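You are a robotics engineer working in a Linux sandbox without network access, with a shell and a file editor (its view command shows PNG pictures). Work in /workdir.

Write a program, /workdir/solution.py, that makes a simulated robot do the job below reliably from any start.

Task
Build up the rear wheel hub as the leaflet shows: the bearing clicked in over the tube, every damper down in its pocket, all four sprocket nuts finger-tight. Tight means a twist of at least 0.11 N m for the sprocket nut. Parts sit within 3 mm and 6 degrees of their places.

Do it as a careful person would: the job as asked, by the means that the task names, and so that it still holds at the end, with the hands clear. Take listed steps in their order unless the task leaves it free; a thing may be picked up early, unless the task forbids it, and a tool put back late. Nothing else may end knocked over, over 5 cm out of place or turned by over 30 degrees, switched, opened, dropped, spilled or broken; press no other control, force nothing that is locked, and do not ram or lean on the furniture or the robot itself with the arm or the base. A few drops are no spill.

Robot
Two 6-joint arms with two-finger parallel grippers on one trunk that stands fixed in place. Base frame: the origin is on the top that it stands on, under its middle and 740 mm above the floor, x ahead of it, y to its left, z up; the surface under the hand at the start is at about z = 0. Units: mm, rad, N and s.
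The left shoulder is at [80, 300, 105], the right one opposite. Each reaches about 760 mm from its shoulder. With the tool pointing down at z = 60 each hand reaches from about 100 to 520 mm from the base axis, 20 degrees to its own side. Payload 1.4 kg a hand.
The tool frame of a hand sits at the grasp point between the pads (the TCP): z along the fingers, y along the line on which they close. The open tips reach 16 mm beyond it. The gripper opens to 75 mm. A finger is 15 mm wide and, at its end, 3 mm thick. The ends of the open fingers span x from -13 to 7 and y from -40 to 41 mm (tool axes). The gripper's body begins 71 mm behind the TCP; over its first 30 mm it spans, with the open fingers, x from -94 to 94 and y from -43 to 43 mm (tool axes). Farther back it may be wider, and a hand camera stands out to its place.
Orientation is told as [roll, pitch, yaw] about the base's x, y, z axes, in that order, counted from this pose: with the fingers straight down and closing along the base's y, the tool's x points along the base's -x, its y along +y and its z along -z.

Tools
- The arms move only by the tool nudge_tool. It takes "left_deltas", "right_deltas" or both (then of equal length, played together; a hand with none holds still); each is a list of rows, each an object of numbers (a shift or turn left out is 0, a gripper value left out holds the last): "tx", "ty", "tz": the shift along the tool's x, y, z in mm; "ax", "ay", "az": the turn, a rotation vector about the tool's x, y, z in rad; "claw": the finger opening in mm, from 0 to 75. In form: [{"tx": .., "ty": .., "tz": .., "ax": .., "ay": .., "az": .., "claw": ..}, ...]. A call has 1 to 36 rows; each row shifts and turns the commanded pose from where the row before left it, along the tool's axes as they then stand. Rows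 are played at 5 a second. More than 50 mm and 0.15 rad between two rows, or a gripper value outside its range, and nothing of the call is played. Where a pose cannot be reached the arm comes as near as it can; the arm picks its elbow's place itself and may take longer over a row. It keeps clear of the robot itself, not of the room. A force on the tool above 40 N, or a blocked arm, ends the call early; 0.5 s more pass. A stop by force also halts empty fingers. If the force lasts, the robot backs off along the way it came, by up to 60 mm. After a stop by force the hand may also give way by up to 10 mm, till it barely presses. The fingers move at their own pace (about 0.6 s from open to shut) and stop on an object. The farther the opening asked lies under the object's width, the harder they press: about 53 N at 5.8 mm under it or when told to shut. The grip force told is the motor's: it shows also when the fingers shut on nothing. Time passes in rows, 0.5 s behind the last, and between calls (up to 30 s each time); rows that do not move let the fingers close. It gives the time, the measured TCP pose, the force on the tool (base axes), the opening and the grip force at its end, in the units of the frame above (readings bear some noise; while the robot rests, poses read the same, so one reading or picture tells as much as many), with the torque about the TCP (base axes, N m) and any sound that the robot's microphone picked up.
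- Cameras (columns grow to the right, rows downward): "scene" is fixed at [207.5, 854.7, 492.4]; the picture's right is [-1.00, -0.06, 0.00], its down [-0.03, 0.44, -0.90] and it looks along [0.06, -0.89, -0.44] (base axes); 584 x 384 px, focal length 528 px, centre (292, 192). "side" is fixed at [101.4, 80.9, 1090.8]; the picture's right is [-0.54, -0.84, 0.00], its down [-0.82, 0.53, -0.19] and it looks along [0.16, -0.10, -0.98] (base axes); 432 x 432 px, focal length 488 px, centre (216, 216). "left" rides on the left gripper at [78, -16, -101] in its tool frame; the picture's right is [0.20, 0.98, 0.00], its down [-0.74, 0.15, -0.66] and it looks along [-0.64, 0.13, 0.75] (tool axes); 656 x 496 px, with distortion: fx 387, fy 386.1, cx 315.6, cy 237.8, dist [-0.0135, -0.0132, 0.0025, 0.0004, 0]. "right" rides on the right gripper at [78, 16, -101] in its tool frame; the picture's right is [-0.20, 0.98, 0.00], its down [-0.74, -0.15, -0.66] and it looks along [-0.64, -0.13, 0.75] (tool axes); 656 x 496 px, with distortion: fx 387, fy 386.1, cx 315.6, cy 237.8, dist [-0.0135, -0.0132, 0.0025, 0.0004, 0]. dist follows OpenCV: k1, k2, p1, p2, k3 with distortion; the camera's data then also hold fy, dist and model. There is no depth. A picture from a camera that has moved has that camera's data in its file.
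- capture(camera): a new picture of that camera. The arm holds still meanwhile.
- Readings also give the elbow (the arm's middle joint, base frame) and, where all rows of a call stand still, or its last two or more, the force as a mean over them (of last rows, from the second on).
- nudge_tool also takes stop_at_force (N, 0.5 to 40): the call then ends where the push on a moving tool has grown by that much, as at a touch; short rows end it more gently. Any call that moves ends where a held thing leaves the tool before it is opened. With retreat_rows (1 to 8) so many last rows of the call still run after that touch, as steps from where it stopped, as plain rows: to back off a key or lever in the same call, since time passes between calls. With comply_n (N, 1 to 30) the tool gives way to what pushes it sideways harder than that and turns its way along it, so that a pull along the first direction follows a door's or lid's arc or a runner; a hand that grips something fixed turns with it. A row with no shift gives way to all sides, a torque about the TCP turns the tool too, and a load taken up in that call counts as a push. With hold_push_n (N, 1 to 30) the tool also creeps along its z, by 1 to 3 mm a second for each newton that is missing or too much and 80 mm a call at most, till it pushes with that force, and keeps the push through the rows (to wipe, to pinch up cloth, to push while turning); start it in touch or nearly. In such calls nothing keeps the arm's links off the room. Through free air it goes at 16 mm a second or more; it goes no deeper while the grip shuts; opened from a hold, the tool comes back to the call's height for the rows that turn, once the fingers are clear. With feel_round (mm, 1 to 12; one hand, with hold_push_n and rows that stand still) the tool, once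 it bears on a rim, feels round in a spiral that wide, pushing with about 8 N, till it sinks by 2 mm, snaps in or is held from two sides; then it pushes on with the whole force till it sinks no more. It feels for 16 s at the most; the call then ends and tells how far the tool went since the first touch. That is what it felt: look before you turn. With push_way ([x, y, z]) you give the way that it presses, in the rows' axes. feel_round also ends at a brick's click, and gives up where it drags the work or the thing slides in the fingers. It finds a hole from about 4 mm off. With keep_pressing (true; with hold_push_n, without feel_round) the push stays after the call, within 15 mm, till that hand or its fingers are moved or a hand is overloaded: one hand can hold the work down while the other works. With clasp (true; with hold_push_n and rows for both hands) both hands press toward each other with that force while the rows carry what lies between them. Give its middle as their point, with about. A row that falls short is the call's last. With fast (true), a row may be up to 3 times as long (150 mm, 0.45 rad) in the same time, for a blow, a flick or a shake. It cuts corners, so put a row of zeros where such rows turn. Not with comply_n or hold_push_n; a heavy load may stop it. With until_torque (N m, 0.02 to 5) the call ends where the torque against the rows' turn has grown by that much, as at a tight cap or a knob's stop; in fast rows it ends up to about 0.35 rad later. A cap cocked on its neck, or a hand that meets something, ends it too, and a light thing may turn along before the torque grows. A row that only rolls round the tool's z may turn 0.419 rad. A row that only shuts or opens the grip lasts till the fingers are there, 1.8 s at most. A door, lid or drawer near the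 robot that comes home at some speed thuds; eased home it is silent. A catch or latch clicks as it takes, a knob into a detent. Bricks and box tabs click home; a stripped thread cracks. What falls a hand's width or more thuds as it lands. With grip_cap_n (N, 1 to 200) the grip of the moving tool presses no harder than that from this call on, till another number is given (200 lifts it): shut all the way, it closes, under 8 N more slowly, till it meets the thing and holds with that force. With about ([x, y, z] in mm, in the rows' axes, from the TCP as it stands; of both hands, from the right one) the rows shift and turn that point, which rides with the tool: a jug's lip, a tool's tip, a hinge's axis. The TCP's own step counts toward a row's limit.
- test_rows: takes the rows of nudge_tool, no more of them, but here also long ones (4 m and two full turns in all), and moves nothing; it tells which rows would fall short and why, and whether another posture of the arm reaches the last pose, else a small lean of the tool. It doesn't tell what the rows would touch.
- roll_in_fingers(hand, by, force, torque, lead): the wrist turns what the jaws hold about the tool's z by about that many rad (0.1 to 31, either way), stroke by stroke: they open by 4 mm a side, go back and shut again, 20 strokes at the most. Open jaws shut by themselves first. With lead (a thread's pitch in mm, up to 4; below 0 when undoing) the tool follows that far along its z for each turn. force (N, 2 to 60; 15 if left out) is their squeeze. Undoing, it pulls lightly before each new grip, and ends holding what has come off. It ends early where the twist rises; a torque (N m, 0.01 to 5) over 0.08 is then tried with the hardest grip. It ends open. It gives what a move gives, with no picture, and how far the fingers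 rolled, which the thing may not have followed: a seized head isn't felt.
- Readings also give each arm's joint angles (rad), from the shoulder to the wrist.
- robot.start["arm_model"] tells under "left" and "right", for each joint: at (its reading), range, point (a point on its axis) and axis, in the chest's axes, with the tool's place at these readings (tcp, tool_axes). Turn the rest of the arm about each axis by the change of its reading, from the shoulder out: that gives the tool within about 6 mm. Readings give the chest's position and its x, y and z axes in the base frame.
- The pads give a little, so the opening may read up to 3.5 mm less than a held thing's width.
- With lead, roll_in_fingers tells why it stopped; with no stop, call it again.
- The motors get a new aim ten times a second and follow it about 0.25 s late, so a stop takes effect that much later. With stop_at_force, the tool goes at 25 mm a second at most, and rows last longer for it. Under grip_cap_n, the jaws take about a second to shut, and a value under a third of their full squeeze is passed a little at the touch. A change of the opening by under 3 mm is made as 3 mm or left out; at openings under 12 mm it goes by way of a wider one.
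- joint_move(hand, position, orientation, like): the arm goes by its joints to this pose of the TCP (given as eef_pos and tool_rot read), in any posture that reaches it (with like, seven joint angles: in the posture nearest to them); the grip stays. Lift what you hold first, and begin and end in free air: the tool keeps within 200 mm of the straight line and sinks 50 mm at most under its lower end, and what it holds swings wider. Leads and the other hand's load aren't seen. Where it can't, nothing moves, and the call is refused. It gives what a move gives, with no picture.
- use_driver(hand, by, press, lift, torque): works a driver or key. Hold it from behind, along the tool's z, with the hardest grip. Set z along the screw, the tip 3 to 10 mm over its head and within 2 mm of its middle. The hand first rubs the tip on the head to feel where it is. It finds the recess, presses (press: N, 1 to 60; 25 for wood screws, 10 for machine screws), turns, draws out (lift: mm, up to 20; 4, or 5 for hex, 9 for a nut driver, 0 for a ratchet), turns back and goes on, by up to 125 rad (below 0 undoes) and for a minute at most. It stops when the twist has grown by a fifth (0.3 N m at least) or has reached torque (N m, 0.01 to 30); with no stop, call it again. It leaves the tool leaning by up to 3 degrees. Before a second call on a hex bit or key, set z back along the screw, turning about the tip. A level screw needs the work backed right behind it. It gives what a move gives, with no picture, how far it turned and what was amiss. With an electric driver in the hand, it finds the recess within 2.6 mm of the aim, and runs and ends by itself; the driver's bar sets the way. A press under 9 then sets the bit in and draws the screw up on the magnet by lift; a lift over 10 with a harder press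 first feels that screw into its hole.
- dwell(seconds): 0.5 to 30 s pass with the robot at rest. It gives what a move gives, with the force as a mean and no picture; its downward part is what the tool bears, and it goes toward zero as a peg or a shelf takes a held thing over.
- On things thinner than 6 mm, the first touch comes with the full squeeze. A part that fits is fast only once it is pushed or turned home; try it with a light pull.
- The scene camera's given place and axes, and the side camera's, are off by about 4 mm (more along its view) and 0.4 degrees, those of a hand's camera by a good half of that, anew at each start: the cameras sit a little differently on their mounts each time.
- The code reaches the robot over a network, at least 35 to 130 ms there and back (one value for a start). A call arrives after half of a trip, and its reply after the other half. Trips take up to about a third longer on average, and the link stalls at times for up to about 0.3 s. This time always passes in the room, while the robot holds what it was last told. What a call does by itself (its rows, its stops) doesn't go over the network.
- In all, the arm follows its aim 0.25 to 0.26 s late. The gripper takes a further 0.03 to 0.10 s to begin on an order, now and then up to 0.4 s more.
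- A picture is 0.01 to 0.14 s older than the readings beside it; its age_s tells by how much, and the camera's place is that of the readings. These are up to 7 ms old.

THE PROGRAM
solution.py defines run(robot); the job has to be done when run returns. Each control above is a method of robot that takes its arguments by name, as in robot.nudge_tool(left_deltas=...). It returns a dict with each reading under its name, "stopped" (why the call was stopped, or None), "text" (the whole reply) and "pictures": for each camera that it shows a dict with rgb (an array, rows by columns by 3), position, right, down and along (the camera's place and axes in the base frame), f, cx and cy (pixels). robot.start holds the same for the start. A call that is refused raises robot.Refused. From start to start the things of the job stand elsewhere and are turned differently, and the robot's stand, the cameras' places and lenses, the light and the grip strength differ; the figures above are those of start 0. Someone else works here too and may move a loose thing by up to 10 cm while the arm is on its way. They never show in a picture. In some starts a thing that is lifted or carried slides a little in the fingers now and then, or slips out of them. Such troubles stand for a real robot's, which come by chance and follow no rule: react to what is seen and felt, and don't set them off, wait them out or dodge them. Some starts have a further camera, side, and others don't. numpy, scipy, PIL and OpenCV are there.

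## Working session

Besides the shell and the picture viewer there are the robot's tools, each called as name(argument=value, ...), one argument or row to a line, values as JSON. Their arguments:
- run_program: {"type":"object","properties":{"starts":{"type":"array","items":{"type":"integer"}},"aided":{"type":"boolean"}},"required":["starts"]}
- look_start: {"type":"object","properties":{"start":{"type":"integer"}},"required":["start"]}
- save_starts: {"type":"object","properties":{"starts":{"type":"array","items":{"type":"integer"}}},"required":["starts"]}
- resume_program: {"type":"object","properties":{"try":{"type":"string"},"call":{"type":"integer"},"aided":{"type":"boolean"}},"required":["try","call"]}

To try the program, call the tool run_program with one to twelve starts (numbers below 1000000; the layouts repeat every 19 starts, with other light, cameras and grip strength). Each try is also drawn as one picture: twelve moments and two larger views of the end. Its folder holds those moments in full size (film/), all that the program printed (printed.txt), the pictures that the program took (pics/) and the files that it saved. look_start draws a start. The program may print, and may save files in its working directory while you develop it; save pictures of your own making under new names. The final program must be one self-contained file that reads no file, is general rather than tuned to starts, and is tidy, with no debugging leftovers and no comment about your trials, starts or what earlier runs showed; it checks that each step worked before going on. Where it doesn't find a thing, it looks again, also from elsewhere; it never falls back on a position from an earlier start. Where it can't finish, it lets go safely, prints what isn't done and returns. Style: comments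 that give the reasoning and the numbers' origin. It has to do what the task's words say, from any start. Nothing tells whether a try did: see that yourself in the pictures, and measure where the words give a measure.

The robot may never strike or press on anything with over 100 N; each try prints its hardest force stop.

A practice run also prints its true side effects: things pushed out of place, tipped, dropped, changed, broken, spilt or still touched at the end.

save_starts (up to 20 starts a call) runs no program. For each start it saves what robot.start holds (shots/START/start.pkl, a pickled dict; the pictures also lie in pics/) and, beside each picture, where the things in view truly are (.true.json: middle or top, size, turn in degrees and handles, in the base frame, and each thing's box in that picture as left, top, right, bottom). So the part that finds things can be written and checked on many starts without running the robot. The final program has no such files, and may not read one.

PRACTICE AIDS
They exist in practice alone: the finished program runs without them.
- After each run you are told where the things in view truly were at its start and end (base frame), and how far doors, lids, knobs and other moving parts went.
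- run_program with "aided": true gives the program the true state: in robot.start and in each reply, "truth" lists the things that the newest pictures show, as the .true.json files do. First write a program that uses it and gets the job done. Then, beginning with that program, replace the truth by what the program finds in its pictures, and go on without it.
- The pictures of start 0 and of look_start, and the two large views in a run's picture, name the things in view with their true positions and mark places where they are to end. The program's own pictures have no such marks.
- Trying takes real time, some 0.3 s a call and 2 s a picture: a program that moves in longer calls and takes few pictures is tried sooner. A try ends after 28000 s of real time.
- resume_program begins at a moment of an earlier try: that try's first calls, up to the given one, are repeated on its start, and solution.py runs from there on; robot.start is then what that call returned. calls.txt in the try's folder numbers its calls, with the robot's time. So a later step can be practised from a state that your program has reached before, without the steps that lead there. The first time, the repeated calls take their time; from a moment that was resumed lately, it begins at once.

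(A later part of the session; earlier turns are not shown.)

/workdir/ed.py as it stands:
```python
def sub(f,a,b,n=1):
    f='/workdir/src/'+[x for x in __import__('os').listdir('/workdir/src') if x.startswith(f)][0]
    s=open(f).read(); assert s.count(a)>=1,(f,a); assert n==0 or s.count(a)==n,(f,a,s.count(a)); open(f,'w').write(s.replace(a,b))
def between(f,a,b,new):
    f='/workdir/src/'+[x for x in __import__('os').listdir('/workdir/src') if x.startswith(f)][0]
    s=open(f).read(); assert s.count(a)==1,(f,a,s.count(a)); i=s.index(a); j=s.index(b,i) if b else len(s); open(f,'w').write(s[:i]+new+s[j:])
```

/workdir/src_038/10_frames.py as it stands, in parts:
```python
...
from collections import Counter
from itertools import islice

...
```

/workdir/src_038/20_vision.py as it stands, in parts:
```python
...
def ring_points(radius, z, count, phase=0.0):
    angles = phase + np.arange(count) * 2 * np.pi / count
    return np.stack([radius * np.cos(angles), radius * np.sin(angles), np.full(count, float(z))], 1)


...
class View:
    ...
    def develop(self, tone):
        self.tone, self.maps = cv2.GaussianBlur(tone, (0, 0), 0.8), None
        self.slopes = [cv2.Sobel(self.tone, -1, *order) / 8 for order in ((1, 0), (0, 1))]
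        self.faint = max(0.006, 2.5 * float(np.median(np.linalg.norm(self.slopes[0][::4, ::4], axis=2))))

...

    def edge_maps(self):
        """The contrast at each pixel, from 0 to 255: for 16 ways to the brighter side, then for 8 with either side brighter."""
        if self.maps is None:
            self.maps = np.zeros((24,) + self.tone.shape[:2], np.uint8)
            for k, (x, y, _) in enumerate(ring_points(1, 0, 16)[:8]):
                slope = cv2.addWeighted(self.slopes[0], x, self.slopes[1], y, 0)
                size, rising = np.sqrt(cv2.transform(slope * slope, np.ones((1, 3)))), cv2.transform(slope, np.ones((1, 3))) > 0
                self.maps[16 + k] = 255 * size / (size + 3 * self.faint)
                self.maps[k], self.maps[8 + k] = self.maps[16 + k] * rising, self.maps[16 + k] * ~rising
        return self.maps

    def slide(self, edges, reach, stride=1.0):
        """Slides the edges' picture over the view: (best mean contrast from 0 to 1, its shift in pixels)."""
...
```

```bash
cd /workdir && cat src/40_arm.py src/50_landmarks.py
```

```text
# ---------------------------------------------------------------- the arms
# The readings are some degrees and up to 20 mm off. An arm's errors are modelled as a shift and a turn of
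# its base, an offset in each joint, sag under the links' weight, and a shift and a turn of the camera.
# All poses outside this class are true ones, in a frame in which the table is level at z = 0.

ERROR_SPREAD = np.repeat([0.02, 15.0, 0.05, 0.02, 0.006, 2.5], [3, 3, 6, 3, 3, 3])
ROW_SHIFT, ROW_TURN = 40.0, 0.14  # nudge_tool allows 50 mm and 0.15 rad in a row


class Trouble(Exception):
    """Something didn't go as planned; the step goes on from a new look."""


def step_pose(step):
    return moved(np.eye(4), step)


def weight_moments(q):
    """What the shoulder, the elbow and the wrist bear, in kg m, from rough guesses of the links' masses."""
    wrist = 0.016 + 0.16 * np.sin(q[..., 1:4].sum(-1))
    elbow = wrist + 0.4 * np.sin(q[..., 1] + q[..., 2] - FOREARM_BEND)
    return np.stack([elbow + 0.74 * np.sin(q[..., 1]), elbow, wrist], -1)


class Arm:
    def __init__(self, robot, name):
        self.robot, self.name, self.side = robot, name, 1 if name == "left" else -1
        self.take(robot.start)
        self.aim, self.trim, self.goal = self.told, np.zeros(6), self.joints
        self.mount = inverse(self.told) @ camera_pose(robot.start["pictures"][name])
        self.fingers = inverse(self.mount)  # the tool's pose in the camera's frame
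        self.errors = np.zeros(len(ERROR_SPREAD))
        self.bias = np.zeros(3)  # a further shift that holds only where the hand now is
        self.held, self.hold = None, None  # the thing in the fingers, and its pose in the tool's frame
        self.heard_click = False
        self.barred = []  # joint angles that the robot wouldn't go to

    def take(self, reply):
        self.reply = reply
        self.told = shift(*reply[self.name + "_eef_pos"])
        self.told[:3, :3] = Rotation.from_euler("xyz", reply[self.name + "_tool_rot"]).as_matrix() @ TOOL_DOWN[:3, :3]
        self.joints = backward(self.side, self.told)
        self.opening, self.twist = reply[self.name + "_gripper_width"], reply[self.name + "_ft_torque"][2]

    # ---- the model

    def footing(self, errors):
        return shift(*arm_base(self.side) + self.bias) @ step_pose(errors[:6]) @ shift(*-arm_base(self.side))

    @staticmethod
    def slack(q, errors):
        slack = np.zeros_like(q) + errors[6:12]
        slack[..., 1:4] += errors[12:15] * weight_moments(q)
        return slack

    def camera_at(self, q, errors=None):
        errors = self.errors if errors is None else errors
        return self.footing(errors) @ forward(self.side, q + self.slack(q, errors)) @ step_pose(errors[15:]) @ self.mount

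    def tool_at(self, q):
        return self.camera_at(q) @ self.fingers

    def links(self, q):
        return apply(self.footing(self.errors), arm_points(self.side, q + self.slack(q, self.errors)))

    def joints_for(self, tool):
        hand = step_pose(self.errors[15:]) @ self.mount @ self.fingers
        true = q = backward(self.side, inverse(self.footing(self.errors)) @ tool @ inverse(hand))
        for _ in range(3):
            q = true - self.slack(q, self.errors)
        # A stretched elbow stands for "out of reach", whatever its offset.
        q[..., 2] = np.where(true[..., 2] < LOWER[2] - 0.05, true[..., 2], q[..., 2])
        return q

    @property
    def tool(self):
        return self.tool_at(self.joints)

    @property
    def wanted(self):
        """The tool pose that the last move was meant to end in."""
        return self.tool_at(self.goal)

    @property
    def lag(self):
        """How far the tool stays above that pose, as it does when something holds it up."""
        return self.tool[2, 3] - self.wanted[2, 3]

    def raise_hold(self, rise):
        """Takes the held part to be higher by rise, along the camera's line of sight. Returns that shift."""
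        ray = place(self.hold) - place(inverse(self.fingers))
        step = ray * rise / (self.tool[2, :3] @ ray)
        self.hold = shift(*step) @ self.hold
        return self.tool[:3, :3] @ step

    def leeway(self, q):
        """The joints' room, but none near angles that are barred."""
        return joint_room(q) * (np.abs(q[..., None, :] - np.reshape(self.barred, (-1, 6))).max(-1) > 0.2).all(-1)

    # ---- moving

    def rows_to(self, path):
        poses = np.array([self.aim] + [moved(pose, self.trim) for pose in forward(self.side, path)])
        steps = inverse(poses[:-1]) @ poses[1:]
        values = np.c_[place(steps), rotvec(steps)].tolist()
        return [dict(zip(("tx", "ty", "tz", "ax", "ay", "az"), row)) for row in values], poses[1:]

    def filled(self, corners, step=ROW_SHIFT):
        """Joint angles from the present goal through the corners, a row apart."""
        path = [self.goal]
        for corner in corners:
            fine = np.linspace(path[-1], corner, 61)
            moves = difference(forward(self.side, fine[1:]), forward(self.side, fine[:-1]))
            size = np.maximum(np.linalg.norm(moves[:, :3], axis=1) / ROW_TURN, np.linalg.norm(moves[:, 3:], axis=1) / step)
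            along = np.r_[0, np.cumsum(size + 1e-9)]
            marks = np.linspace(0, along[-1], int(along[-1]) + 2)[1:]
            path += list(np.stack([np.interp(marks, along, joint) for joint in fine.T], 1))
        return np.array(path[1:])

    def play(self, path, claws=None, **options):
        """Plays one row for each set of joint angles. claws maps row numbers to openings.

        Returns False if it ended early at the torque asked for.
        """
        rows, poses = self.rows_to(path)
        for number, claw in (claws or {}).items():
            rows[number]["claw"] = float(np.clip(claw, 0, OPEN))
        for first in range(0, len(rows), 36):
            try:
                self.take(self.robot.nudge_tool(**{self.name + "_deltas": rows[first:first + 36]}, **options))
            except self.robot.Refused as refusal:
                raise Trouble(str(refusal))
            last = min(first + 36, len(rows)) - 1
            self.aim, self.goal = poses[last], path[last]
            self.heard_click |= "snap" in self.reply["text"]
            if self.reply["stopped"] or "out of reach" in self.reply["text"]:
                self.anchor()
                if "torque grew" in self.reply["text"]:
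                    return False
                self.barred.append(self.joints)
                raise Trouble(self.reply["stopped"] or "the %s hand can't get there" % self.name)
        return True

    def anchor(self):
        """After a stop, the robot's command lies about where the tool is."""
        self.aim, self.trim, self.goal = self.told, np.zeros(6), self.joints

    def can_play(self, path):
        """Asks the robot, which knows its own body better than the room's model does."""
        rows = self.rows_to(path[::-1][::len(path) // 37 + 1][::-1])[0]
        try:
            return "every row is in reach" in self.robot.test_rows(**{self.name + "_deltas": rows})["text"]
        except self.robot.Refused:
            return False

    def line(self, tool, step=15.0):
        """Joint angles along the straight way from the wanted pose to another."""
        start = self.wanted
        move = difference(tool, start)
        count = int(max(np.linalg.norm(move[:3]) / (0.9 * ROW_TURN), np.linalg.norm(move[3:]) / step)) + 1
        return self.joints_for(np.array([moved(start, move * (k + 1) / count) for k in range(count)]))

    def glide(self, tool, step=15.0, **options):
        self.play(self.line(tool, step), **options)

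    def set_claw(self, opening, **options):
        self.play(np.array([self.goal] * 2), {0: opening}, **options)

    def back_off(self, tool):
        """Glides toward a pose as far as the joints allow, and gains what then lacks of its height by the shoulder."""
        path = self.line(tool, 7.0)
        path = np.vstack([self.goal, path[np.cumprod(joint_room(path) > min(0.02, joint_room(self.goal))).astype(bool)]])
        swings = lifted(path[-1], np.arange(1, 16)[:, None] * 0.018)
        self.play(np.vstack([path, swings[self.tool_at(swings)[:, 2, 3] < tool[2, 3] + 3]])[int(len(path) > 1):])

    def find_command(self):
        """The robot's command is known only as a sum of steps. In free air the tool rests within 0.5 degrees and 4 mm of it."""
        off = difference(self.told, self.aim).reshape(2, 3)
        sizes = np.linalg.norm(off, axis=1) + 1e-9
        self.aim = moved(self.aim, (off * (1 - 0.7 * np.minimum([0.5 * DEG, 4.0] / sizes, 1))[:, None]).ravel())

    def take_up_lag(self):
        """Shifts the commands from now on by as much as the tool trails them in free air."""
        self.trim[3:] = place(self.aim) - place(self.told)

    def settle(self, within=0.8):
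        """Trims the command until the tool is where it is wanted. The joints stick by up to a millimetre."""
        for _ in range(3):
            error = difference(forward(self.side, self.goal), self.told)
            if np.linalg.norm(error[3:5]) < within and abs(error[5]) < 2 * within:
                return
            self.trim = self.trim + 0.7 * error
            self.play(self.goal[None])

    def look(self):
        picture = self.robot.capture(camera=self.name)["pictures"][self.name]
        self.told = camera_pose(picture) @ inverse(self.mount)
        self.joints = backward(self.side, self.told)
        return HandView(self, picture)


class HandView(View):
    def __init__(self, arm, picture):
        super().__init__(picture, None)
        self.arm, self.joints, self.picture = arm, arm.joints, picture
        self.finger_solids = finger_solids(arm.opening)
        self.behind([])

    def behind(self, things):
        """Brings the camera's pose up to date, and counts the fingers and these things as in the way."""
        self.pose = self.arm.camera_at(self.joints)
        self.tool = self.pose @ self.arm.fingers
        self.hide_behind([(self.finger_solids, self.tool)] + [(thing.kind.screen, thing.pose) for thing in things])
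        self.seams = np.vstack([np.zeros((0, 2, 3))] + [apply(thing.pose, thing.kind.seams) for thing in things])
        return self

    def taken_from(self, joints):
        """The view as it would be from other joint angles, for telling what it would show."""
        other = copy.copy(self)
        other.joints = joints
        return other


class Calibration:
    """Both arms' errors, from sightings of things that stand level at a known height."""

    def __init__(self, arms):
        self.arms, self.sightings = arms, []

    def add(self, view, landmark, fit, blur=1.0):
        # What the model leaves unexplained: about 0.1 degrees and 0.4 mm at the tool, times blur.
        lever = np.eye(6)
        lever[3:, :3] = np.cross(np.eye(3), place(fit.pose) - place(view.tool)).T
        noise = lever @ np.diag(np.repeat([0.1 * DEG * blur, 0.4 * blur], 3) ** 2) @ lever.T
        weight = np.linalg.solve(np.eye(6) + fit.information @ noise, fit.information)
        root = np.linalg.cholesky((weight + weight.T) / 2 + 1e-8 * np.eye(6)).T
        self.sightings.append((view.arm, view.joints, landmark, inverse(view.pose) @ fit.pose, root))

    def solve(self):
        """Also shifts and turns the landmarks on their levels. Returns each sighting's misfit."""
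        arms, joints, marks, seen, roots = zip(*self.sightings)
        joints, seen, roots = np.array(joints), np.array(seen), np.array(roots)
        landmarks, count = list(dict.fromkeys(marks)), len(ERROR_SPREAD)
        which, starts = np.array([landmarks.index(mark) for mark in marks]), np.array([mark.pose for mark in landmarks])
        owned = [np.array([owner is arm for owner in arms]) for arm in self.arms]
        spread = np.r_[ERROR_SPREAD, ERROR_SPREAD, np.tile([50.0, 50.0, 0.5], len(landmarks))]

        def landmark_poses(values):
            x, y, yaw = values[2 * count:].reshape(-1, 3).T
            return shift(x, y) @ starts @ turn(Z, yaw)

        def misfits(values):
            cameras = np.zeros_like(seen)
            for k, (arm, own) in enumerate(zip(self.arms, owned)):
                if own.any():
                    cameras[own] = arm.camera_at(joints[own], values[k * count:(k + 1) * count])
            return np.einsum("nij,nj->ni", roots, difference(cameras @ seen, landmark_poses(values)[which]))

        values = np.r_[self.arms[0].errors, self.arms[1].errors, np.zeros(3 * len(landmarks))]
        for _ in range(6):
            errors = misfits(values)
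            rates = np.stack([(misfits(values + 1e-3 * step) - errors) / 1e-3 for step in np.diag(spread)], -1)
            # Cauchy weights, so that a false sighting or a thing that was moved does no harm.
            sizes = (errors ** 2).sum(1)
            weights = 1 / np.sqrt(1 + sizes / max(12.0, np.median(sizes)))
            rates, errors = (rates * weights[:, None, None]).reshape(-1, len(values)), (errors * weights[:, None]).ravel()
            values -= spread * np.linalg.solve(rates.T @ rates + np.eye(len(values)), rates.T @ errors + values / spread)
        for k, arm in enumerate(self.arms):
            arm.errors = values[k * count:(k + 1) * count]
        for landmark, pose in zip(landmarks, landmark_poses(values)):
            landmark.pose = pose
        return np.linalg.norm(misfits(values), axis=1)
# ---------------------------------------------------------------- the big things, and calibration by them

CELL = 2.0
MAP_X, MAP_Y = np.arange(0, 700, CELL), np.arange(-640, 640, CELL)
FEET = {HUB: MAT_TOP, CARRIER: BOARD_TOP, SPROCKET: 26.0}  # the sprocket waits on pegs


def map_points(z):
    x, y = np.meshgrid(MAP_X, MAP_Y, indexing="ij")
    return np.stack([x, y, np.full_like(x, z)], -1)


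def from_above(view, z):
    """The picture laid out on a level: (colours, which cells it shows)."""
    points = map_points(z)
    shown = view.shows(points[::4, ::4], 3.0).astype(np.uint8)
    shown = cv2.erode(cv2.resize(shown, points.shape[1::-1], interpolation=cv2.INTER_NEAREST), np.ones((5, 5)))
    return view.sample(view.tone, view.pixels(points)), shown > 0


def peaks_of(image, apart, above):
    """The local maxima's (row, column), the highest first."""
    found = np.argwhere((image >= cv2.dilate(image, np.ones((apart, apart)))) & (image > above))
    return found[np.argsort(-image[tuple(found.T)])]


def levelled(pose, z):
    return shift(pose[0, 3], pose[1, 3], z) @ turn(Z, yaw_of(pose))


def find_fingers(arm, pictures):
    """Where the open fingers truly stand, in the camera's frame. It may sit 10 mm off along its view."""
    shape, views, fits = finger_shape(), [View(picture, arm.mount) for picture in pictures], []
    for view in views:
        for depth in (0, -6, 6, -12, 12):
            start = slid(shape, shift(*depth * arm.mount[:3, 2]), view, 24, 1.5, level=False)[1]
            fits.append(Fit(shape, start, views, [0.004] * 3 + [4] * 3, (5, 3, 2, 2), np.eye(4)))
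        best = max(fits, key=lambda fit: fit.share)
        # A true fit finds some 80 % of the outline, one that has the wrong edge of a finger about half.
        if best.share > 0.72:
            break
    note("fingers", best.share)
    return inverse(arm.mount) @ best.pose


def round_centres(view, z):
    """Pixels that many edges point at from 59 or 23 mm away, as the rims and bosses of the big things do."""
    colours, shown = from_above(view, z)
    slopes = np.stack([cv2.Sobel(colours.sum(2), -1, *order) / 24 for order in ((0, 1), (1, 0))], -1)
    strength = np.linalg.norm(slopes, axis=2) * shown
    cells = np.argwhere(strength > 0.015)
    ways, weights = unit(slopes[tuple(cells.T)]), np.minimum(strength[tuple(cells.T)], 0.04)
    votes = np.zeros(shown.shape, np.float32)
    for radius, worth in ((59, 1.0), (-59, 1.0), (23, 2.0), (-23, 2.0)):
        at = np.clip(np.rint(cells + ways * radius / CELL).astype(int), 0, np.array(shown.shape) - 1)
        np.add.at(votes, tuple(at.T), worth * weights)
    votes = cv2.GaussianBlur(votes, (0, 0), 1.5) - cv2.GaussianBlur(votes, (0, 0), 6)
    points = [map_points(z)[tuple(cell)] for cell in peaks_of(votes, 25, 0.06)]
    return [view.pixels(point) for point in points if 120 < point[0] < 520][:3]


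def fit_big(kind, view, pixel, levels, lift):
    """The best fit of a big thing whose top's middle shows at this pixel, and whose foot is within lift of a level."""
    guesses = []
    for level in levels:
        middle = view.on_level(pixel, level + 0.9 * kind.height)[0]
        stand = slid(kind.shape, shift(middle[0], middle[1], level), view, 14, 2)[1]
        guesses.append(max((slid(kind.shape, stand @ turn(Z, yaw), view, 4, 2) for yaw in np.arange(0, 90, 7.5) * DEG),
                           key=lambda guess: guess[0]))
    fits = [Fit(kind.shape, pose, [view], [0.06, 0.06, 0.1, 20, 20, lift], (6, 5, 4, 3, 2, 2)) for _, pose in guesses]
    return max(fits, key=lambda fit: fit.count)


def convincing(fit):
    return fit.share > 0.55 and fit.count > 0.32 * len(fit.shape.edges)


def landmarks_in(view):
    """The big things in a view whose camera may still be some 20 mm from where it is thought to be."""
    for pixel in round_centres(view, 55):
        for kind, foot in FEET.items():
            fit = fit_big(kind, view, pixel, (foot - 16, foot, foot + 16), 20)
            if convincing(fit):
                yield kind, fit
                break


def big_thing_in(view, kind, levels):
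    """A big thing that was moved or has fallen, and rests on one of these levels; or None."""
    fits = [fit_big(kind, view, pixel, [level], 5) for level in levels for pixel in round_centres(view, level + 0.8 * kind.height)]
    best = max(filter(convincing, fits), key=lambda fit: fit.count, default=None)
    return best and Thing(kind, best.pose, tilt_of(best.pose) < 2.5 * DEG)


def best_rectangle(votes, depth, width):
    """Where a rectangle that lies about square to the base covers the most votes: (their mean, its pose)."""
    tried = []
    for yaw in np.arange(-12, 12.1, 0.5):
        turning = cv2.getRotationMatrix2D((len(MAP_Y) / 2, len(MAP_X) / 2), -yaw, 1)
        turned = cv2.warpAffine(votes.astype(np.float32), turning, votes.shape[::-1])
        _, best, _, cell = cv2.minMaxLoc(cv2.blur(turned, (int(width / CELL), int(depth / CELL)), borderType=cv2.BORDER_CONSTANT))
        column, row = cv2.invertAffineTransform(turning) @ [*cell, 1]
        tried.append((best, MAP_X[0] + row * CELL, MAP_Y[0] + column * CELL, yaw))
    best, x, y, yaw = max(tried)
    return best, shift(x, y) @ turn(Z, yaw * DEG)


def find_board(views):
    """The board is where the picture is redder than green; the table is the other way round."""
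    maps = [from_above(view, BOARD_TOP) for view in views]
    wood = sum(shown * np.clip(40 * (colours[..., 0] - colours[..., 1]), -1, 1) for colours, shown in maps)
    share, pose = best_rectangle(np.clip(wood, -1, 1), *2 * BOARD_HALF)
    return Thing(BOARD, pose) if share > 0.25 else None


def beyond_board(board, points):
    """How far points lie outside the board's edges; below zero they are over it."""
    return (np.abs(apply(inverse(board.pose), points)[..., :2]) - BOARD_HALF).max(-1)


def find_leaflet(views, board):
    """Paper holds more blue than wood and table do. The leaflet's foot is where a strip of it begins.

    If it doesn't show, all that lies 30 mm and more behind the board is kept clear of in its stead.
    """
    local, paper = apply(inverse(board.pose), map_points(0)), np.zeros((len(MAP_X), len(MAP_Y)))
    for view in views:
        colours, shown = from_above(view, 0)
        wood = colours[shown & (beyond_board(board, map_points(0)) < -10), 2]
        if len(wood) > 300:
            paper += shown * np.clip(8 * (colours[..., 2] / np.median(wood) - 1.1), -1, 1)
    paper = np.clip(paper, -1, 1)
    share, pose = best_rectangle((paper - np.roll(paper, 7, 0)) / 2 * (local[..., 0] > BOARD_HALF[0]), 7 * CELL, 2 * LEAFLET_HALF)
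    poses = [pose @ shift(-7 * CELL)] if share > 0.3 else board.pose @ shift(BOARD_HALF[0] + 30, [-LEAFLET_HALF, LEAFLET_HALF])
    return [Thing(LEAFLET, pose) for pose in poses]


def sight(calibration, views, landmarks, reach, blur=1.0):
    """Adds the sightings of landmarks that are known to within reach pixels."""
    for view in views:
        for landmark in landmarks:
            view.behind([other for other in landmarks if other is not landmark and other.kind is not BOARD])
            shape, pose = landmark.kind.shape, landmark.pose
            if reach > 4 and landmark.kind is not BOARD:
                pose = slid(shape, pose, view, reach, 1.5)[1]
            rounds = (reach, 0.6 * reach, 3, 2, 2) if landmark.kind is BOARD else (4, 3, 2, 2)
            fit = Fit(shape, pose, [view], [0.02] * 3 + [10] * 3, rounds)
            if fit.share > 0.5 and fit.count > (12 if landmark.kind is BOARD else 30):
                calibration.add(view, landmark, fit, blur)


def calibrate(calibration, views):
    """Finds the board and the big things, and the arms' errors along with them. Returns them by kind."""
    sightings = [(kind, fit, view) for view in views for kind, fit in landmarks_in(view.behind([]))]
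    landmarks = {}
    for kind, fit, view in sorted(sightings, key=lambda sighting: -sighting[1].count):
        landmark = landmarks.setdefault(kind, Thing(kind, levelled(fit.pose, FEET[kind])))
        fit.pose = aligned(kind, fit.pose, landmark.pose)
        calibration.add(view, landmark, fit, 3.0)
    note("first sightings", [(kind.name, view.arm.name[0], round(fit.share, 2)) for kind, fit, view in sightings])
    if not landmarks:
        return landmarks
    calibration.solve()
    board = find_board([view.behind([]) for view in views])
    if board:
        landmarks[BOARD] = board
    for reach, blur in ((20, 3.0), (8, 1.5), (3, 1.0)):
        calibration.sightings.clear()
        sight(calibration, views, list(landmarks.values()), reach, blur)
        misfits = calibration.solve()
        note("sightings", len(misfits), "misfit", np.median(misfits).round(1), misfits.max().round(1))
    return landmarks


def aligned(kind, pose, known):
    """The pose, turned by the kind's symmetry to lie nearest to a known one."""
    offset = yaw_of(inverse(known) @ pose)
    return pose @ turn(Z, wrap(offset, 2 * np.pi / kind.folds) - offset)
```

```bash
cd /workdir && cat src/65_plans.py; sed -n 280,300p src/20_vision.py; cat build.py lint.py
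```

```text
# ---------------------------------------------------------------- how to hold a part, and where it goes

class Grip:
    """A way to hold a part, in the part's frame.

    The fingers close on point, along the y axis turned by yaw, and their tips reach overlap beyond it.
    The tool leans by lean about that closing line. slack is how much wider than width they come down.
    endwise: the fingers close along the z axis instead, on the ends of a part that lies on its side.
    """

    def __init__(self, point, yaw, overlap, lean, width, slack=12.0, cost=0.0, endwise=0):
        self.lean, self.width, self.opening = lean * DEG, width, min(width + slack, OPEN)
        facing = turn(Z, yaw * DEG) @ turn(X, endwise * 90 * DEG)
        self.closing = facing[:3, 1]
        self.cost = cost + (lean / 16) ** 2
        # The pad's middle moves toward -x as the fin widens.
        self.pad = np.array([0.5 - 0.3 * overlap, 0, TIP - overlap])
        self.tool = shift(*point) @ facing @ TOOL_DOWN @ turn(Y, self.lean) @ shift(*-self.pad)

    def as_held(self, hold):
        """The grip as it has turned out."""
        grip = copy.copy(self)
        grip.tool = inverse(hold)
        return grip


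def leans(most, step=8):
    return range(-most, most + 1, step)


def damper_grips(height, overlap, leans):
    """Across one block from its inner face to its rim, or along it from the slot to its end."""
    across = [Grip((37.9, 12.8 * side, height), 103 * side + half, overlap, lean, 31.7)
              for side in (1, -1) for half in (0, 180) for lean in leans]
    along = [Grip((41.5, 21.5 * side, height), half, overlap, lean, 31.0, 7.0, 1.5)
             for side in (1, -1) for half in (0, 180) for lean in leans]
    return across + along


# Grips that leave a part's lower end free to enter its seat.
FINE_GRIPS = {
    TUBE: [Grip((0, 0, 38), 0, 5, lean, 19.0) for lean in leans(24)],
    BEARING: [Grip((0, 0, 10), 0, 2.5, lean, 36.6) for lean in leans(16)],
    DAMPER: damper_grips(15, 4, leans(24)),
    CARRIER: [Grip((0, 0, 30), 0, 4, lean, 50.0) for lean in leans(16, 4)],
    # Through two neighbouring lightening holes, whose nearest edges are 44.6 mm apart; less deep where it lies flat.
    SPROCKET: [Grip((24.05, 24.05, 3), 45 + half, overlap, lean, 48.0, 15.0, cost)
               for overlap, cost in ((2.5, 0), (1.3, 6)) for half in (0, 180) for lean in leans(8, 4)],
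    # Leaning back brings the wrist over the nut, so that it can turn farther at a long reach.
    NUT: [Grip((0, 0, 8.5), 0, 4, lean, 12.8) for lean in range(-20, 1, 4)],
    COLLAR: [Grip((0, 0, 20), 0, 4, lean, 21.7) for lean in leans(24)],
}
# Grips from any side, to shift a part or to stand it up.
ANY_LEAN = range(-180, 180, 6)
ROUGH_GRIPS = {
    TUBE: [Grip((0, 0, 28), 0, 3.5, lean, 19.0) for lean in ANY_LEAN],
    BEARING: [Grip((0, 0, 6), 0, 2.5, lean, 36.6) for lean in ANY_LEAN],
    DAMPER: damper_grips(11, 4, ANY_LEAN),
    # The pads may meet a nut's flats (12.8) or its flange (17). Close by the board's edge it is taken by its very top.
    NUT: [Grip((0, 0, 3.5 if abs(lean) > 125 else height), yaw, 2, lean, 15.5, slack, cost) for yaw in (0, 15, 30, 45)
          for height, slack, cost in ((7.5, 10, 0), (11, 5, 10)) for lean in ANY_LEAN],
    COLLAR: [Grip((0, 0, 14), 0, 3.5, lean, 21.7) for lean in ANY_LEAN],
}
# These only fetch a lying part out of a corner; they can't stand it up.
END_GRIPS = {kind: [Grip(kind.middle, 0, overlap, lean, kind.height, 7, 0, way) for way in (1, -1) for lean in leans(30, 6)]
             for kind, overlap in ((NUT, -0.5), (COLLAR, 1.0), (TUBE, 1.0), (BEARING, 0.0))}
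# From how many degrees of tilt a part that is let go rights itself: about half the angle at which it would tip.
RIGHTS_ITSELF = {TUBE: 10, COLLAR: 20, BEARING: 40, DAMPER: 30, NUT: 40}
HOVER = 42.0  # how far back along the tool a part is looked at before it is taken
OVER_MOUTH = 8.0  # how far above its seat's mouth a part has to go straight


def all_round(count):
    return turn(Z, np.arange(count) * 2 * np.pi / count)


def symmetries(kind):
    turns = all_round(kind.folds or 24)
    return np.vstack([turns, turns @ shift(z=kind.height) @ ON_HEAD]) if kind in (TUBE, BEARING, COLLAR) else turns


def fingertips_on(point, opening, halves=(0,)):
    return [Grip(point, half, 0, lean, opening, 0) for half in halves for lean in leans(12, 4)]


class Seat:
    """Where a kind of part goes, in the frame of the base that takes it.

    mouths:  its poses as it is about to enter; any free one will do. depth: how far it then goes down.
    stages:  how far the fingers are told to bring it, and how far it must then be seen to be in; step by step.
    twist:   by how many degrees it may be turned to find its way.
    presses: ways to set the fingertips on its top.
    """

    def __init__(self, mouths, depth, stages, twist=0, presses=()):
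        self.mouths, self.depth, self.stages, self.twist, self.presses = mouths, depth, stages, twist * DEG, presses
        self.entry, self.enough = stages[-1]


SEATS = {
    TUBE: Seat(shift(z=SEAT_FLOOR) @ all_round(24), 44.3, [(9, 6), (20, 14)], 18, fingertips_on((0, 0, 44), 12)),
    BEARING: Seat(shift(z=BOSS_TOP) @ all_round(24), 9.7, [(8, 3)], 18, fingertips_on((0, 0, 12), 24)),
    DAMPER: Seat(shift(z=HUB_HEIGHT) @ all_round(4), 22, [(8.5, 6)], 2, fingertips_on((39, 0, 20), 26, (0, 180))),
    CARRIER: Seat(shift(z=POCKET_FLOOR + 20) @ all_round(4), 14, [(6, 2.6), (15, 11)], 3, fingertips_on((0, 0, CARRIER_BOSS), 38)),
    SPROCKET: Seat(shift(z=STUD_TOP) @ all_round(4), STUD_TOP - CARRIER_DISC, [(6, 2.6), (17, 13)], 1.5, fingertips_on((0, 0, 6), 60)),
    NUT: Seat(shift(*STUDS.T) @ shift(z=STUD_TOP), STUD_TOP - SPROCKET_TOP, [(8.5, 2.4)]),
    COLLAR: Seat(shift(z=CARRIER_BOSS + 0.2) @ all_round(24), 12.2, [(8, 5), (12.5, 8.5)], 18, fingertips_on((0, 0, 24), 13)),
}
TURN_STEPS = np.arange(120) * 3 * DEG


def able_turns(arm, grip, pose, heights, room):
    """For each of TURN_STEPS, whether the arm can hold a nut turned clockwise by it from a pose."""
    tools = shift(z=np.array(heights)[:, None]) @ pose @ turn(Z, -TURN_STEPS) @ grip.tool
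    return joint_room(arm.joints_for(tools)).min(0) > room


class Plan:
    """An arm takes a part with a grip, and brings it to end: a mouth in the base's frame, or a pose on the table."""

    def __init__(self, cost, part, arm, grip, symmetry, end, seats):
        self.cost, self.part, self.arm, self.grip, self.symmetry, self.end, self.seats = cost, part, arm, grip, symmetry, end, seats
        self.seat, self.origin = SEATS[part.kind], part.pose @ symmetry

    def ending(self, cost, end, seats):
        plan = copy.copy(self)
        plan.cost, plan.end, plan.seats = cost, end, seats
        return plan


def cheapest(plans):
    return min((plan for plan in plans if np.isfinite(plan.cost)), key=lambda plan: plan.cost, default=None)


class Planner:
    def __init__(self, room, arms):
        self.room, self.arms = room, arms
        self.failures = Counter()  # by arm and grip, so that another is tried
        self.daring = 0.0  # mm by which the gaps are taken to be wider, where a part can't be reached otherwise

    def ease(self, arm, stages, opening, part, daring=0.0):
        """A cost for passing through tool poses (stages, options): infinite if out of reach or too near a thing."""
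        costs = np.full(stages.shape[1], np.inf)
        # Steeper than 70 degrees the gripper's body would meet the table anyway.
        able = np.flatnonzero(stages[0, :, 2, 2] < -0.34)
        if len(able):
            q = arm.joints_for(stages[:, able])
            room = arm.leeway(q).min(0)
            able, q, room = able[room > 0.04], q[:, room > 0.04], room[room > 0.04]
        if len(able):
            gaps = self.room.clearance(arm, q, opening, [part]) + self.daring + daring
            cost = 0.1 / room + 2 / np.maximum(gaps[0], 0.1) + 8 / np.maximum(gaps[-1], 0.1) + 0.05 * q[0, :, 5] ** 2
            costs[able] = np.where(gaps.min(0) > 0.8, cost, np.inf)
        return costs

    def taking(self, arm, grip, poses, part, daring=0.0):
        tools = poses @ grip.tool
        costs = self.ease(arm, tools @ shift(z=[[0], [-12], [-HOVER]]), grip.opening, part, daring)
        # Fingers that close on a slope shove the part before they hold it.
        return costs + 3 * tools[:, 2, 1] ** 2 + 2 * tools[:, 2, 0] ** 2 + 1.5 * self.failures[arm, grip]

    def seating(self, arm, grip, part):
        """The easiest free mouth for a part that is held so: (cost, its pose in the base's frame)."""
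        seat, base, strokes = SEATS[part.kind], self.room.base.pose, 0.0
        filled = [thing.middle[:2] for thing in self.room.assembly if thing.kind is part.kind]
        mouths = np.array([mouth for mouth in seat.mouths if all(
            np.linalg.norm(apply(base @ mouth, part.kind.middle)[:2] - other) > 20 for other in filled)])
        if part.kind is NUT:
            # A nut starts where the longest clockwise stroke does.
            able = np.array([able_turns(arm, grip, base @ mouth, (-seat.depth, OVER_MOUTH), 0.05) for mouth in mouths])
            steps = np.arange(len(TURN_STEPS))
            runs = np.cumprod(able[:, (steps[:, None] + steps) % len(steps)], axis=2).sum(2)
            mouths = mouths @ turn(Z, -TURN_STEPS[runs.argmax(1)] - 9 * DEG)
            spans = runs.max(1) * TURN_STEPS[1]
            strokes = np.where(spans > 90 * DEG, 16 / np.maximum(spans, 1) - 4, np.inf)
        deepest = seat.depth if part.kind is NUT else seat.enough
        tools = shift(z=[[-deepest], [OVER_MOUTH]]) @ base @ mouths @ grip.tool
        costs = self.ease(arm, tools, grip.width + 5, part) + grip.cost + strokes
        return costs.min(), mouths[costs.argmin()]

    def direct(self, part):
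        """The best plan that brings a part to its seat in one go, or None."""
        plans, turns = [], symmetries(part.kind)
        for arm in self.arms:
            for grip in FINE_GRIPS[part.kind]:
                cost, mouth = self.seating(arm, grip, part)
                if np.isfinite(cost):
                    costs = self.taking(arm, grip, part.pose @ turns, part) + cost
                    plans.append(Plan(costs.min(), part, arm, grip, turns[costs.argmin()], mouth, True))
        return cheapest(plans)

    def relayed(self, part):
        """The best plan that puts a part down elsewhere, more upright or within reach of the other arm, or None."""
        turns = symmetries(part.kind)
        for grips in (FINE_GRIPS[part.kind] + ROUGH_GRIPS.get(part.kind, []), END_GRIPS.get(part.kind, [])):
            takes = []
            for arm in self.arms:
                own = []
                for grip in grips:
                    costs = self.taking(arm, grip, part.pose @ turns, part)
                    own.append(Plan(costs.min() + 0.15 * grip.cost, part, arm, grip, turns[costs.argmin()], None, False))
                takes += [plan for plan in sorted(own, key=lambda plan: plan.cost)[:4] if np.isfinite(plan.cost)]
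            plan = self.putting(part, takes)
            if plan:
                return plan
        return None

    def free_spots(self, part):
        """Level places between the arms with room for a hand around the part, the roomiest first."""
        spots, board = np.array([[x, y, 0.0] for x in range(150, 461, 20) for y in range(-260, 341, 20)]), self.room.board
        radius = np.linalg.norm(part.kind.points[:, :2] - part.kind.middle[:2], axis=1).max()
        outside = beyond_board(board, spots)
        spots[:, 2] = np.where(outside < 0, BOARD_TOP, 0)
        free = np.minimum(self.room.gaps(spots + [0, 0, 8], [part, board], -100), np.abs(outside) + 18) - radius
        merit = np.minimum(free, 45) - 0.08 * np.max([np.linalg.norm(spots - arm_base(side), axis=1) for side in (1, -1)], 0)
        chosen = []
        for spot in spots[[k for k in np.argsort(-merit) if free[k] > (26 if part.kind in RESTS else 8)]]:
            if all(np.linalg.norm(spot - other) > 50 for other in chosen):
                chosen.append(spot)
        return chosen[:8]

    def putting(self, part, takes):
        """The best of these ways to take a part, with the place to put it down from which it gets on best."""
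        kind, yaws, options = part.kind, all_round(24), []
        seatings = [(self.seating(arm, grip, part)[0], arm, grip) for arm in self.arms for grip in FINE_GRIPS[kind]]
        seatings = [one for one in sorted(seatings, key=lambda one: one[0])[:8] if np.isfinite(one[0])]
        # A part that can't be brought upright at once is laid on its side, and stood up in a second go.
        tilts = [*range(0, RIGHTS_ITSELF.get(kind, 0) + 1, 10), *([90, 100] if kind in RESTS else [])]
        for spot in self.free_spots(part) if takes else []:
            upright = np.array([set_on(kind, yaw, *spot) for yaw in yaws])
            onward = np.min([self.taking(arm, grip, upright, part) + cost for cost, arm, grip in seatings] + [np.full(24, 30.0)], 0)
            if kind.folds != 1:
                onward[:] = np.sort(onward)[4]
            for take in takes:
                ways = [(tilt, turn(take.grip.closing, -np.sign(take.grip.lean) * tilt * DEG)) for tilt in tilts]
                # The last resort is to shift it as it lies.
                for tilt, attitude in (ways if take.grip.closing[2] ** 2 < 0.5 else []) + [(130, turn(rotvec(take.origin)))]:
                    ends = yaws @ set_on(kind, attitude, 0, 0, 0)
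                    ends[:, :3, 3] += spot
                    costs = self.ease(take.arm, shift(z=[[0.5], [25]]) @ ends @ take.grip.tool, take.grip.opening, part) + onward
                    if np.isfinite(costs.min()):
                        options.append((costs + take.cost + tilt / 5, ends, take))
                        break
        if not options:
            return None
        costs, ends, take = min(options, key=lambda option: option[0].min())
        extra = self.raising(part, ends) if tilt_of(ends[0]) > 60 * DEG else 0
        return take.ending(costs.min(), ends[(costs + extra).argmin()], False)

    def raising(self, part, poses):
        """For each of these poses on its side, the cost of taking a part so aslant that it can be stood up."""
        turned = (poses[:, None] @ symmetries(part.kind)).reshape(-1, 4, 4)
        grips = [grip for grip in ROUGH_GRIPS[part.kind] if 50 * DEG < abs(grip.lean) < 62 * DEG]
        costs = np.array([self.taking(arm, grip, turned, part) for arm in self.arms for grip in grips])
        return np.minimum(costs.min(0).reshape(len(poses), -1).min(1), 30)

    def pressing(self, plan):
        """The easiest way to set the fingertips on a part that is home. Its end is that pose of the part."""
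        part, plans = plan.part, []
        homes = shift(z=-plan.seat.depth) @ plan.end @ all_round(part.kind.folds or 24)
        for arm in self.arms:
            for grip in plan.seat.presses:
                costs = self.ease(arm, shift(z=[[4], [22]]) @ self.room.base.pose @ homes @ grip.tool, grip.opening, part)
                # A leaning fingertip touches with a corner, off the part's middle.
                cost = costs.min() + 8 * grip.cost + (arm is not plan.arm) + self.failures[arm, grip]
                plans.append(Plan(cost, part, arm, grip, np.eye(4), homes[costs.argmin()], True))
        return cheapest(plans)
        """The contrast at each pixel, from 0 to 255: for 16 ways to the brighter side, then for 8 with either side brighter."""
        if self.maps is None:
            self.maps = np.zeros((24,) + self.tone.shape[:2], np.uint8)
            for k, (x, y, _) in enumerate(ring_points(1, 0, 16)[:8]):
                slope = cv2.addWeighted(self.slopes[0], x, self.slopes[1], y, 0)
                size, rising = np.sqrt(cv2.transform(slope * slope, np.ones((1, 3)))), cv2.transform(slope, np.ones((1, 3))) > 0
                self.maps[16 + k] = 255 * size / (size + 3 * self.faint)
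                self.maps[k], self.maps[8 + k] = self.maps[16 + k] * rising, self.maps[16 + k] * ~rising
        return self.maps

    def slide(self, edges, reach, stride=1.0):
        """Slides the edges' picture over the view: (best mean contrast from 0 to 1, its shift in pixels)."""
        pixels, normals, polar = self.trace(edges)
        ways = np.rint(np.arctan2(normals[:, 1], normals[:, 0]) * 8 / np.pi).astype(int)
        steps, (height, width) = np.arange(-reach, reach + 0.01, stride), self.tone.shape[:2]
        columns, rows = (np.clip(np.rint(pixels[:, k, None] + steps), 0, end - 1).astype(np.int32) for k, end in enumerate((width, height)))
        rows += np.where(polar, ways % 16, 16 + ways % 8)[:, None].astype(np.int32) * height
        merit = self.edge_maps().take(rows[:, :, None] * width + columns[:, None]).mean(0) / 255
        row, column = np.unravel_index(merit.argmax(), merit.shape)
        return merit.max(), steps[[column, row]]

import glob,sys,re
parts=[open(f).read().rstrip('\n') for f in sorted(glob.glob('/workdir/src/[0-9]*.py'))]
s='\n\n\n'.join(parts)+'\n'
if 'final' in sys.argv:
    s=re.sub(r'(?m)^ *note\(.*\)\n','',s)
else:
    for f in sys.argv[1:]: s+='\n\n'+open(f).read()
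    s+=open('/workdir/dev/record.py').read()
open('/workdir/solution.py','w').write(s)
compile(s,'solution.py','exec')
import ast,builtins,symtable,sys,re
src=open('/workdir/solution.py').read(); top=symtable.symtable(src,'s','exec')
G={s.get_name() for s in top.get_symbols() if s.is_assigned() or s.is_imported() or s.is_namespace()}|set(dir(builtins))|{'note','_rec'}
used=set()
def walk(t):
    for s in t.get_symbols():
        if s.is_referenced() and (s.is_global() or t is top):
            used.add(s.get_name())
            if s.get_name() not in G: print('undefined',s.get_name(),'in',t.get_name())
        if t.get_type()=='function' and s.is_local() and not s.is_referenced() and not s.get_name().startswith(('_','.')) and not any(s.get_name() in [x.get_name() for x in c.get_symbols()] for c in t.get_children()): print('unused',s.get_name(),'in',t.get_name())
    for c in t.get_children(): walk(c)
walk(top)
print('unused globals',sorted(G-used-set(dir(builtins))))
tree=ast.parse(src); attrs={n.attr for n in ast.walk(tree) if isinstance(n,ast.Attribute) and isinstance(n.ctx,ast.Load)}
print('unused methods',[f.name for c in tree.body if isinstance(c,ast.ClassDef) for f in c.body if isinstance(f,ast.FunctionDef) and f.name not in attrs and not f.name.startswith('__')])
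print('unread attrs',sorted({n.attr for n in ast.walk(tree) if isinstance(n,ast.Attribute) and isinstance(n.ctx,ast.Store)}-attrs))
defs={f.name for c in tree.body if isinstance(c,ast.ClassDef) for f in c.body if isinstance(f,ast.FunctionDef)}|{n.attr for n in ast.walk(tree) if isinstance(n,ast.Attribute) and isinstance(n.ctx,ast.Store)}
print('unknown',sorted({n.attr for n in ast.walk(tree) if isinstance(n,ast.Attribute) and isinstance(n.value,ast.Name) and n.value.id in('self','arm','plan','room','seat','grip','part','view','kind')}-defs))
```

```bash
cd /workdir && nproc && free -m && head -20 src/10_frames.py && cat ed.py && python3 - <<'E'
from ed import *
sub('20','''self.tone, self.maps = cv2.GaussianBlur(tone, (0, 0), 0.8), None''','''self.tone = cv2.GaussianBlur(tone, (0, 0), 0.8)''')
between('20','    def edge_maps(self):','    def slide(self','''    @lru_cache(maxsize=4)
    def edge_maps(self):
        """The contrast at each pixel, from 0 to 255: for 16 ways to the brighter side, then for 8 with either side brighter."""
        maps = np.zeros((24,) + self.tone.shape[:2], np.uint8)
        for k, (x, y, _) in enumerate(ring_points(1, 0, 16)[:8]):
            slope = cv2.addWeighted(self.slopes[0], x, self.slopes[1], y, 0)
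            size, rising = np.sqrt(cv2.transform(slope * slope, np.ones((1, 3)))), cv2.transform(slope, np.ones((1, 3))) > 0
            maps[16 + k] = 255 * size / (size + 3 * self.faint)
            maps[k], maps[8 + k] = maps[16 + k] * rising, maps[16 + k] * ~rising
        return maps

''')
sub('10','from itertools import islice','from functools import lru_cache\nfrom itertools import islice')
E
sed -n 276,296p src/20_vision.py
```

```text
2
               total        used        free      shared  buff/cache   available
Mem:            3984         356        3380          13         485        3628
Swap:              0           0           0
import copy
from collections import Counter
from itertools import islice

import cv2
import numpy as np
from scipy.spatial import ConvexHull
from scipy.spatial.transform import Rotation

X, Y, Z = np.eye(3)
DEG = np.pi / 180


# ---------------------------------------------------------------- poses
# A pose is a 4 x 4 matrix in mm. All of these also take stacks of them.

def shift(x=0.0, y=0.0, z=0.0):
    x, y, z = np.broadcast_arrays(x, y, z)
    pose = np.zeros(x.shape + (4, 4)) + np.eye(4)
    pose[..., :3, 3] = np.stack([x, y, z], -1)
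def sub(f,a,b,n=1):
    f='/workdir/src/'+[x for x in __import__('os').listdir('/workdir/src') if x.startswith(f)][0]
    s=open(f).read(); assert s.count(a)>=1,(f,a); assert n==0 or s.count(a)==n,(f,a,s.count(a)); open(f,'w').write(s.replace(a,b))
def between(f,a,b,new):
    f='/workdir/src/'+[x for x in __import__('os').listdir('/workdir/src') if x.startswith(f)][0]
    s=open(f).read(); assert s.count(a)==1,(f,a,s.count(a)); i=s.index(a); j=s.index(b,i) if b else len(s); open(f,'w').write(s[:i]+new+s[j:])
        offset = steps[best] + 0.25 * (before - after) / np.minimum(before - 2 * top + after, -1e-9)
        return pixels + normals * offset[:, None], normals, (merit.max(1) > 0) & (top > self.faint)

    @lru_cache(maxsize=4)
    def edge_maps(self):
        """The contrast at each pixel, from 0 to 255: for 16 ways to the brighter side, then for 8 with either side brighter."""
        maps = np.zeros((24,) + self.tone.shape[:2], np.uint8)
        for k, (x, y, _) in enumerate(ring_points(1, 0, 16)[:8]):
            slope = cv2.addWeighted(self.slopes[0], x, self.slopes[1], y, 0)
            size, rising = np.sqrt(cv2.transform(slope * slope, np.ones((1, 3)))), cv2.transform(slope, np.ones((1, 3))) > 0
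            maps[16 + k] = 255 * size / (size + 3 * self.faint)
            maps[k], maps[8 + k] = maps[16 + k] * rising, maps[16 + k] * ~rising
        return maps

    def slide(self, edges, reach, stride=1.0):
        """Slides the edges' picture over the view: (best mean contrast from 0 to 1, its shift in pixels)."""
        pixels, normals, polar = self.trace(edges)
        ways = np.rint(np.arctan2(normals[:, 1], normals[:, 0]) * 8 / np.pi).astype(int)
        steps, (height, width) = np.arange(-reach, reach + 0.01, stride), self.tone.shape[:2]
        columns, rows = (np.clip(np.rint(pixels[:, k, None] + steps), 0, end - 1).astype(np.int32) for k, end in enumerate((width, height)))
        rows += np.where(polar, ways % 16, 16 + ways % 8)[:, None].astype(np.int32) * height
```

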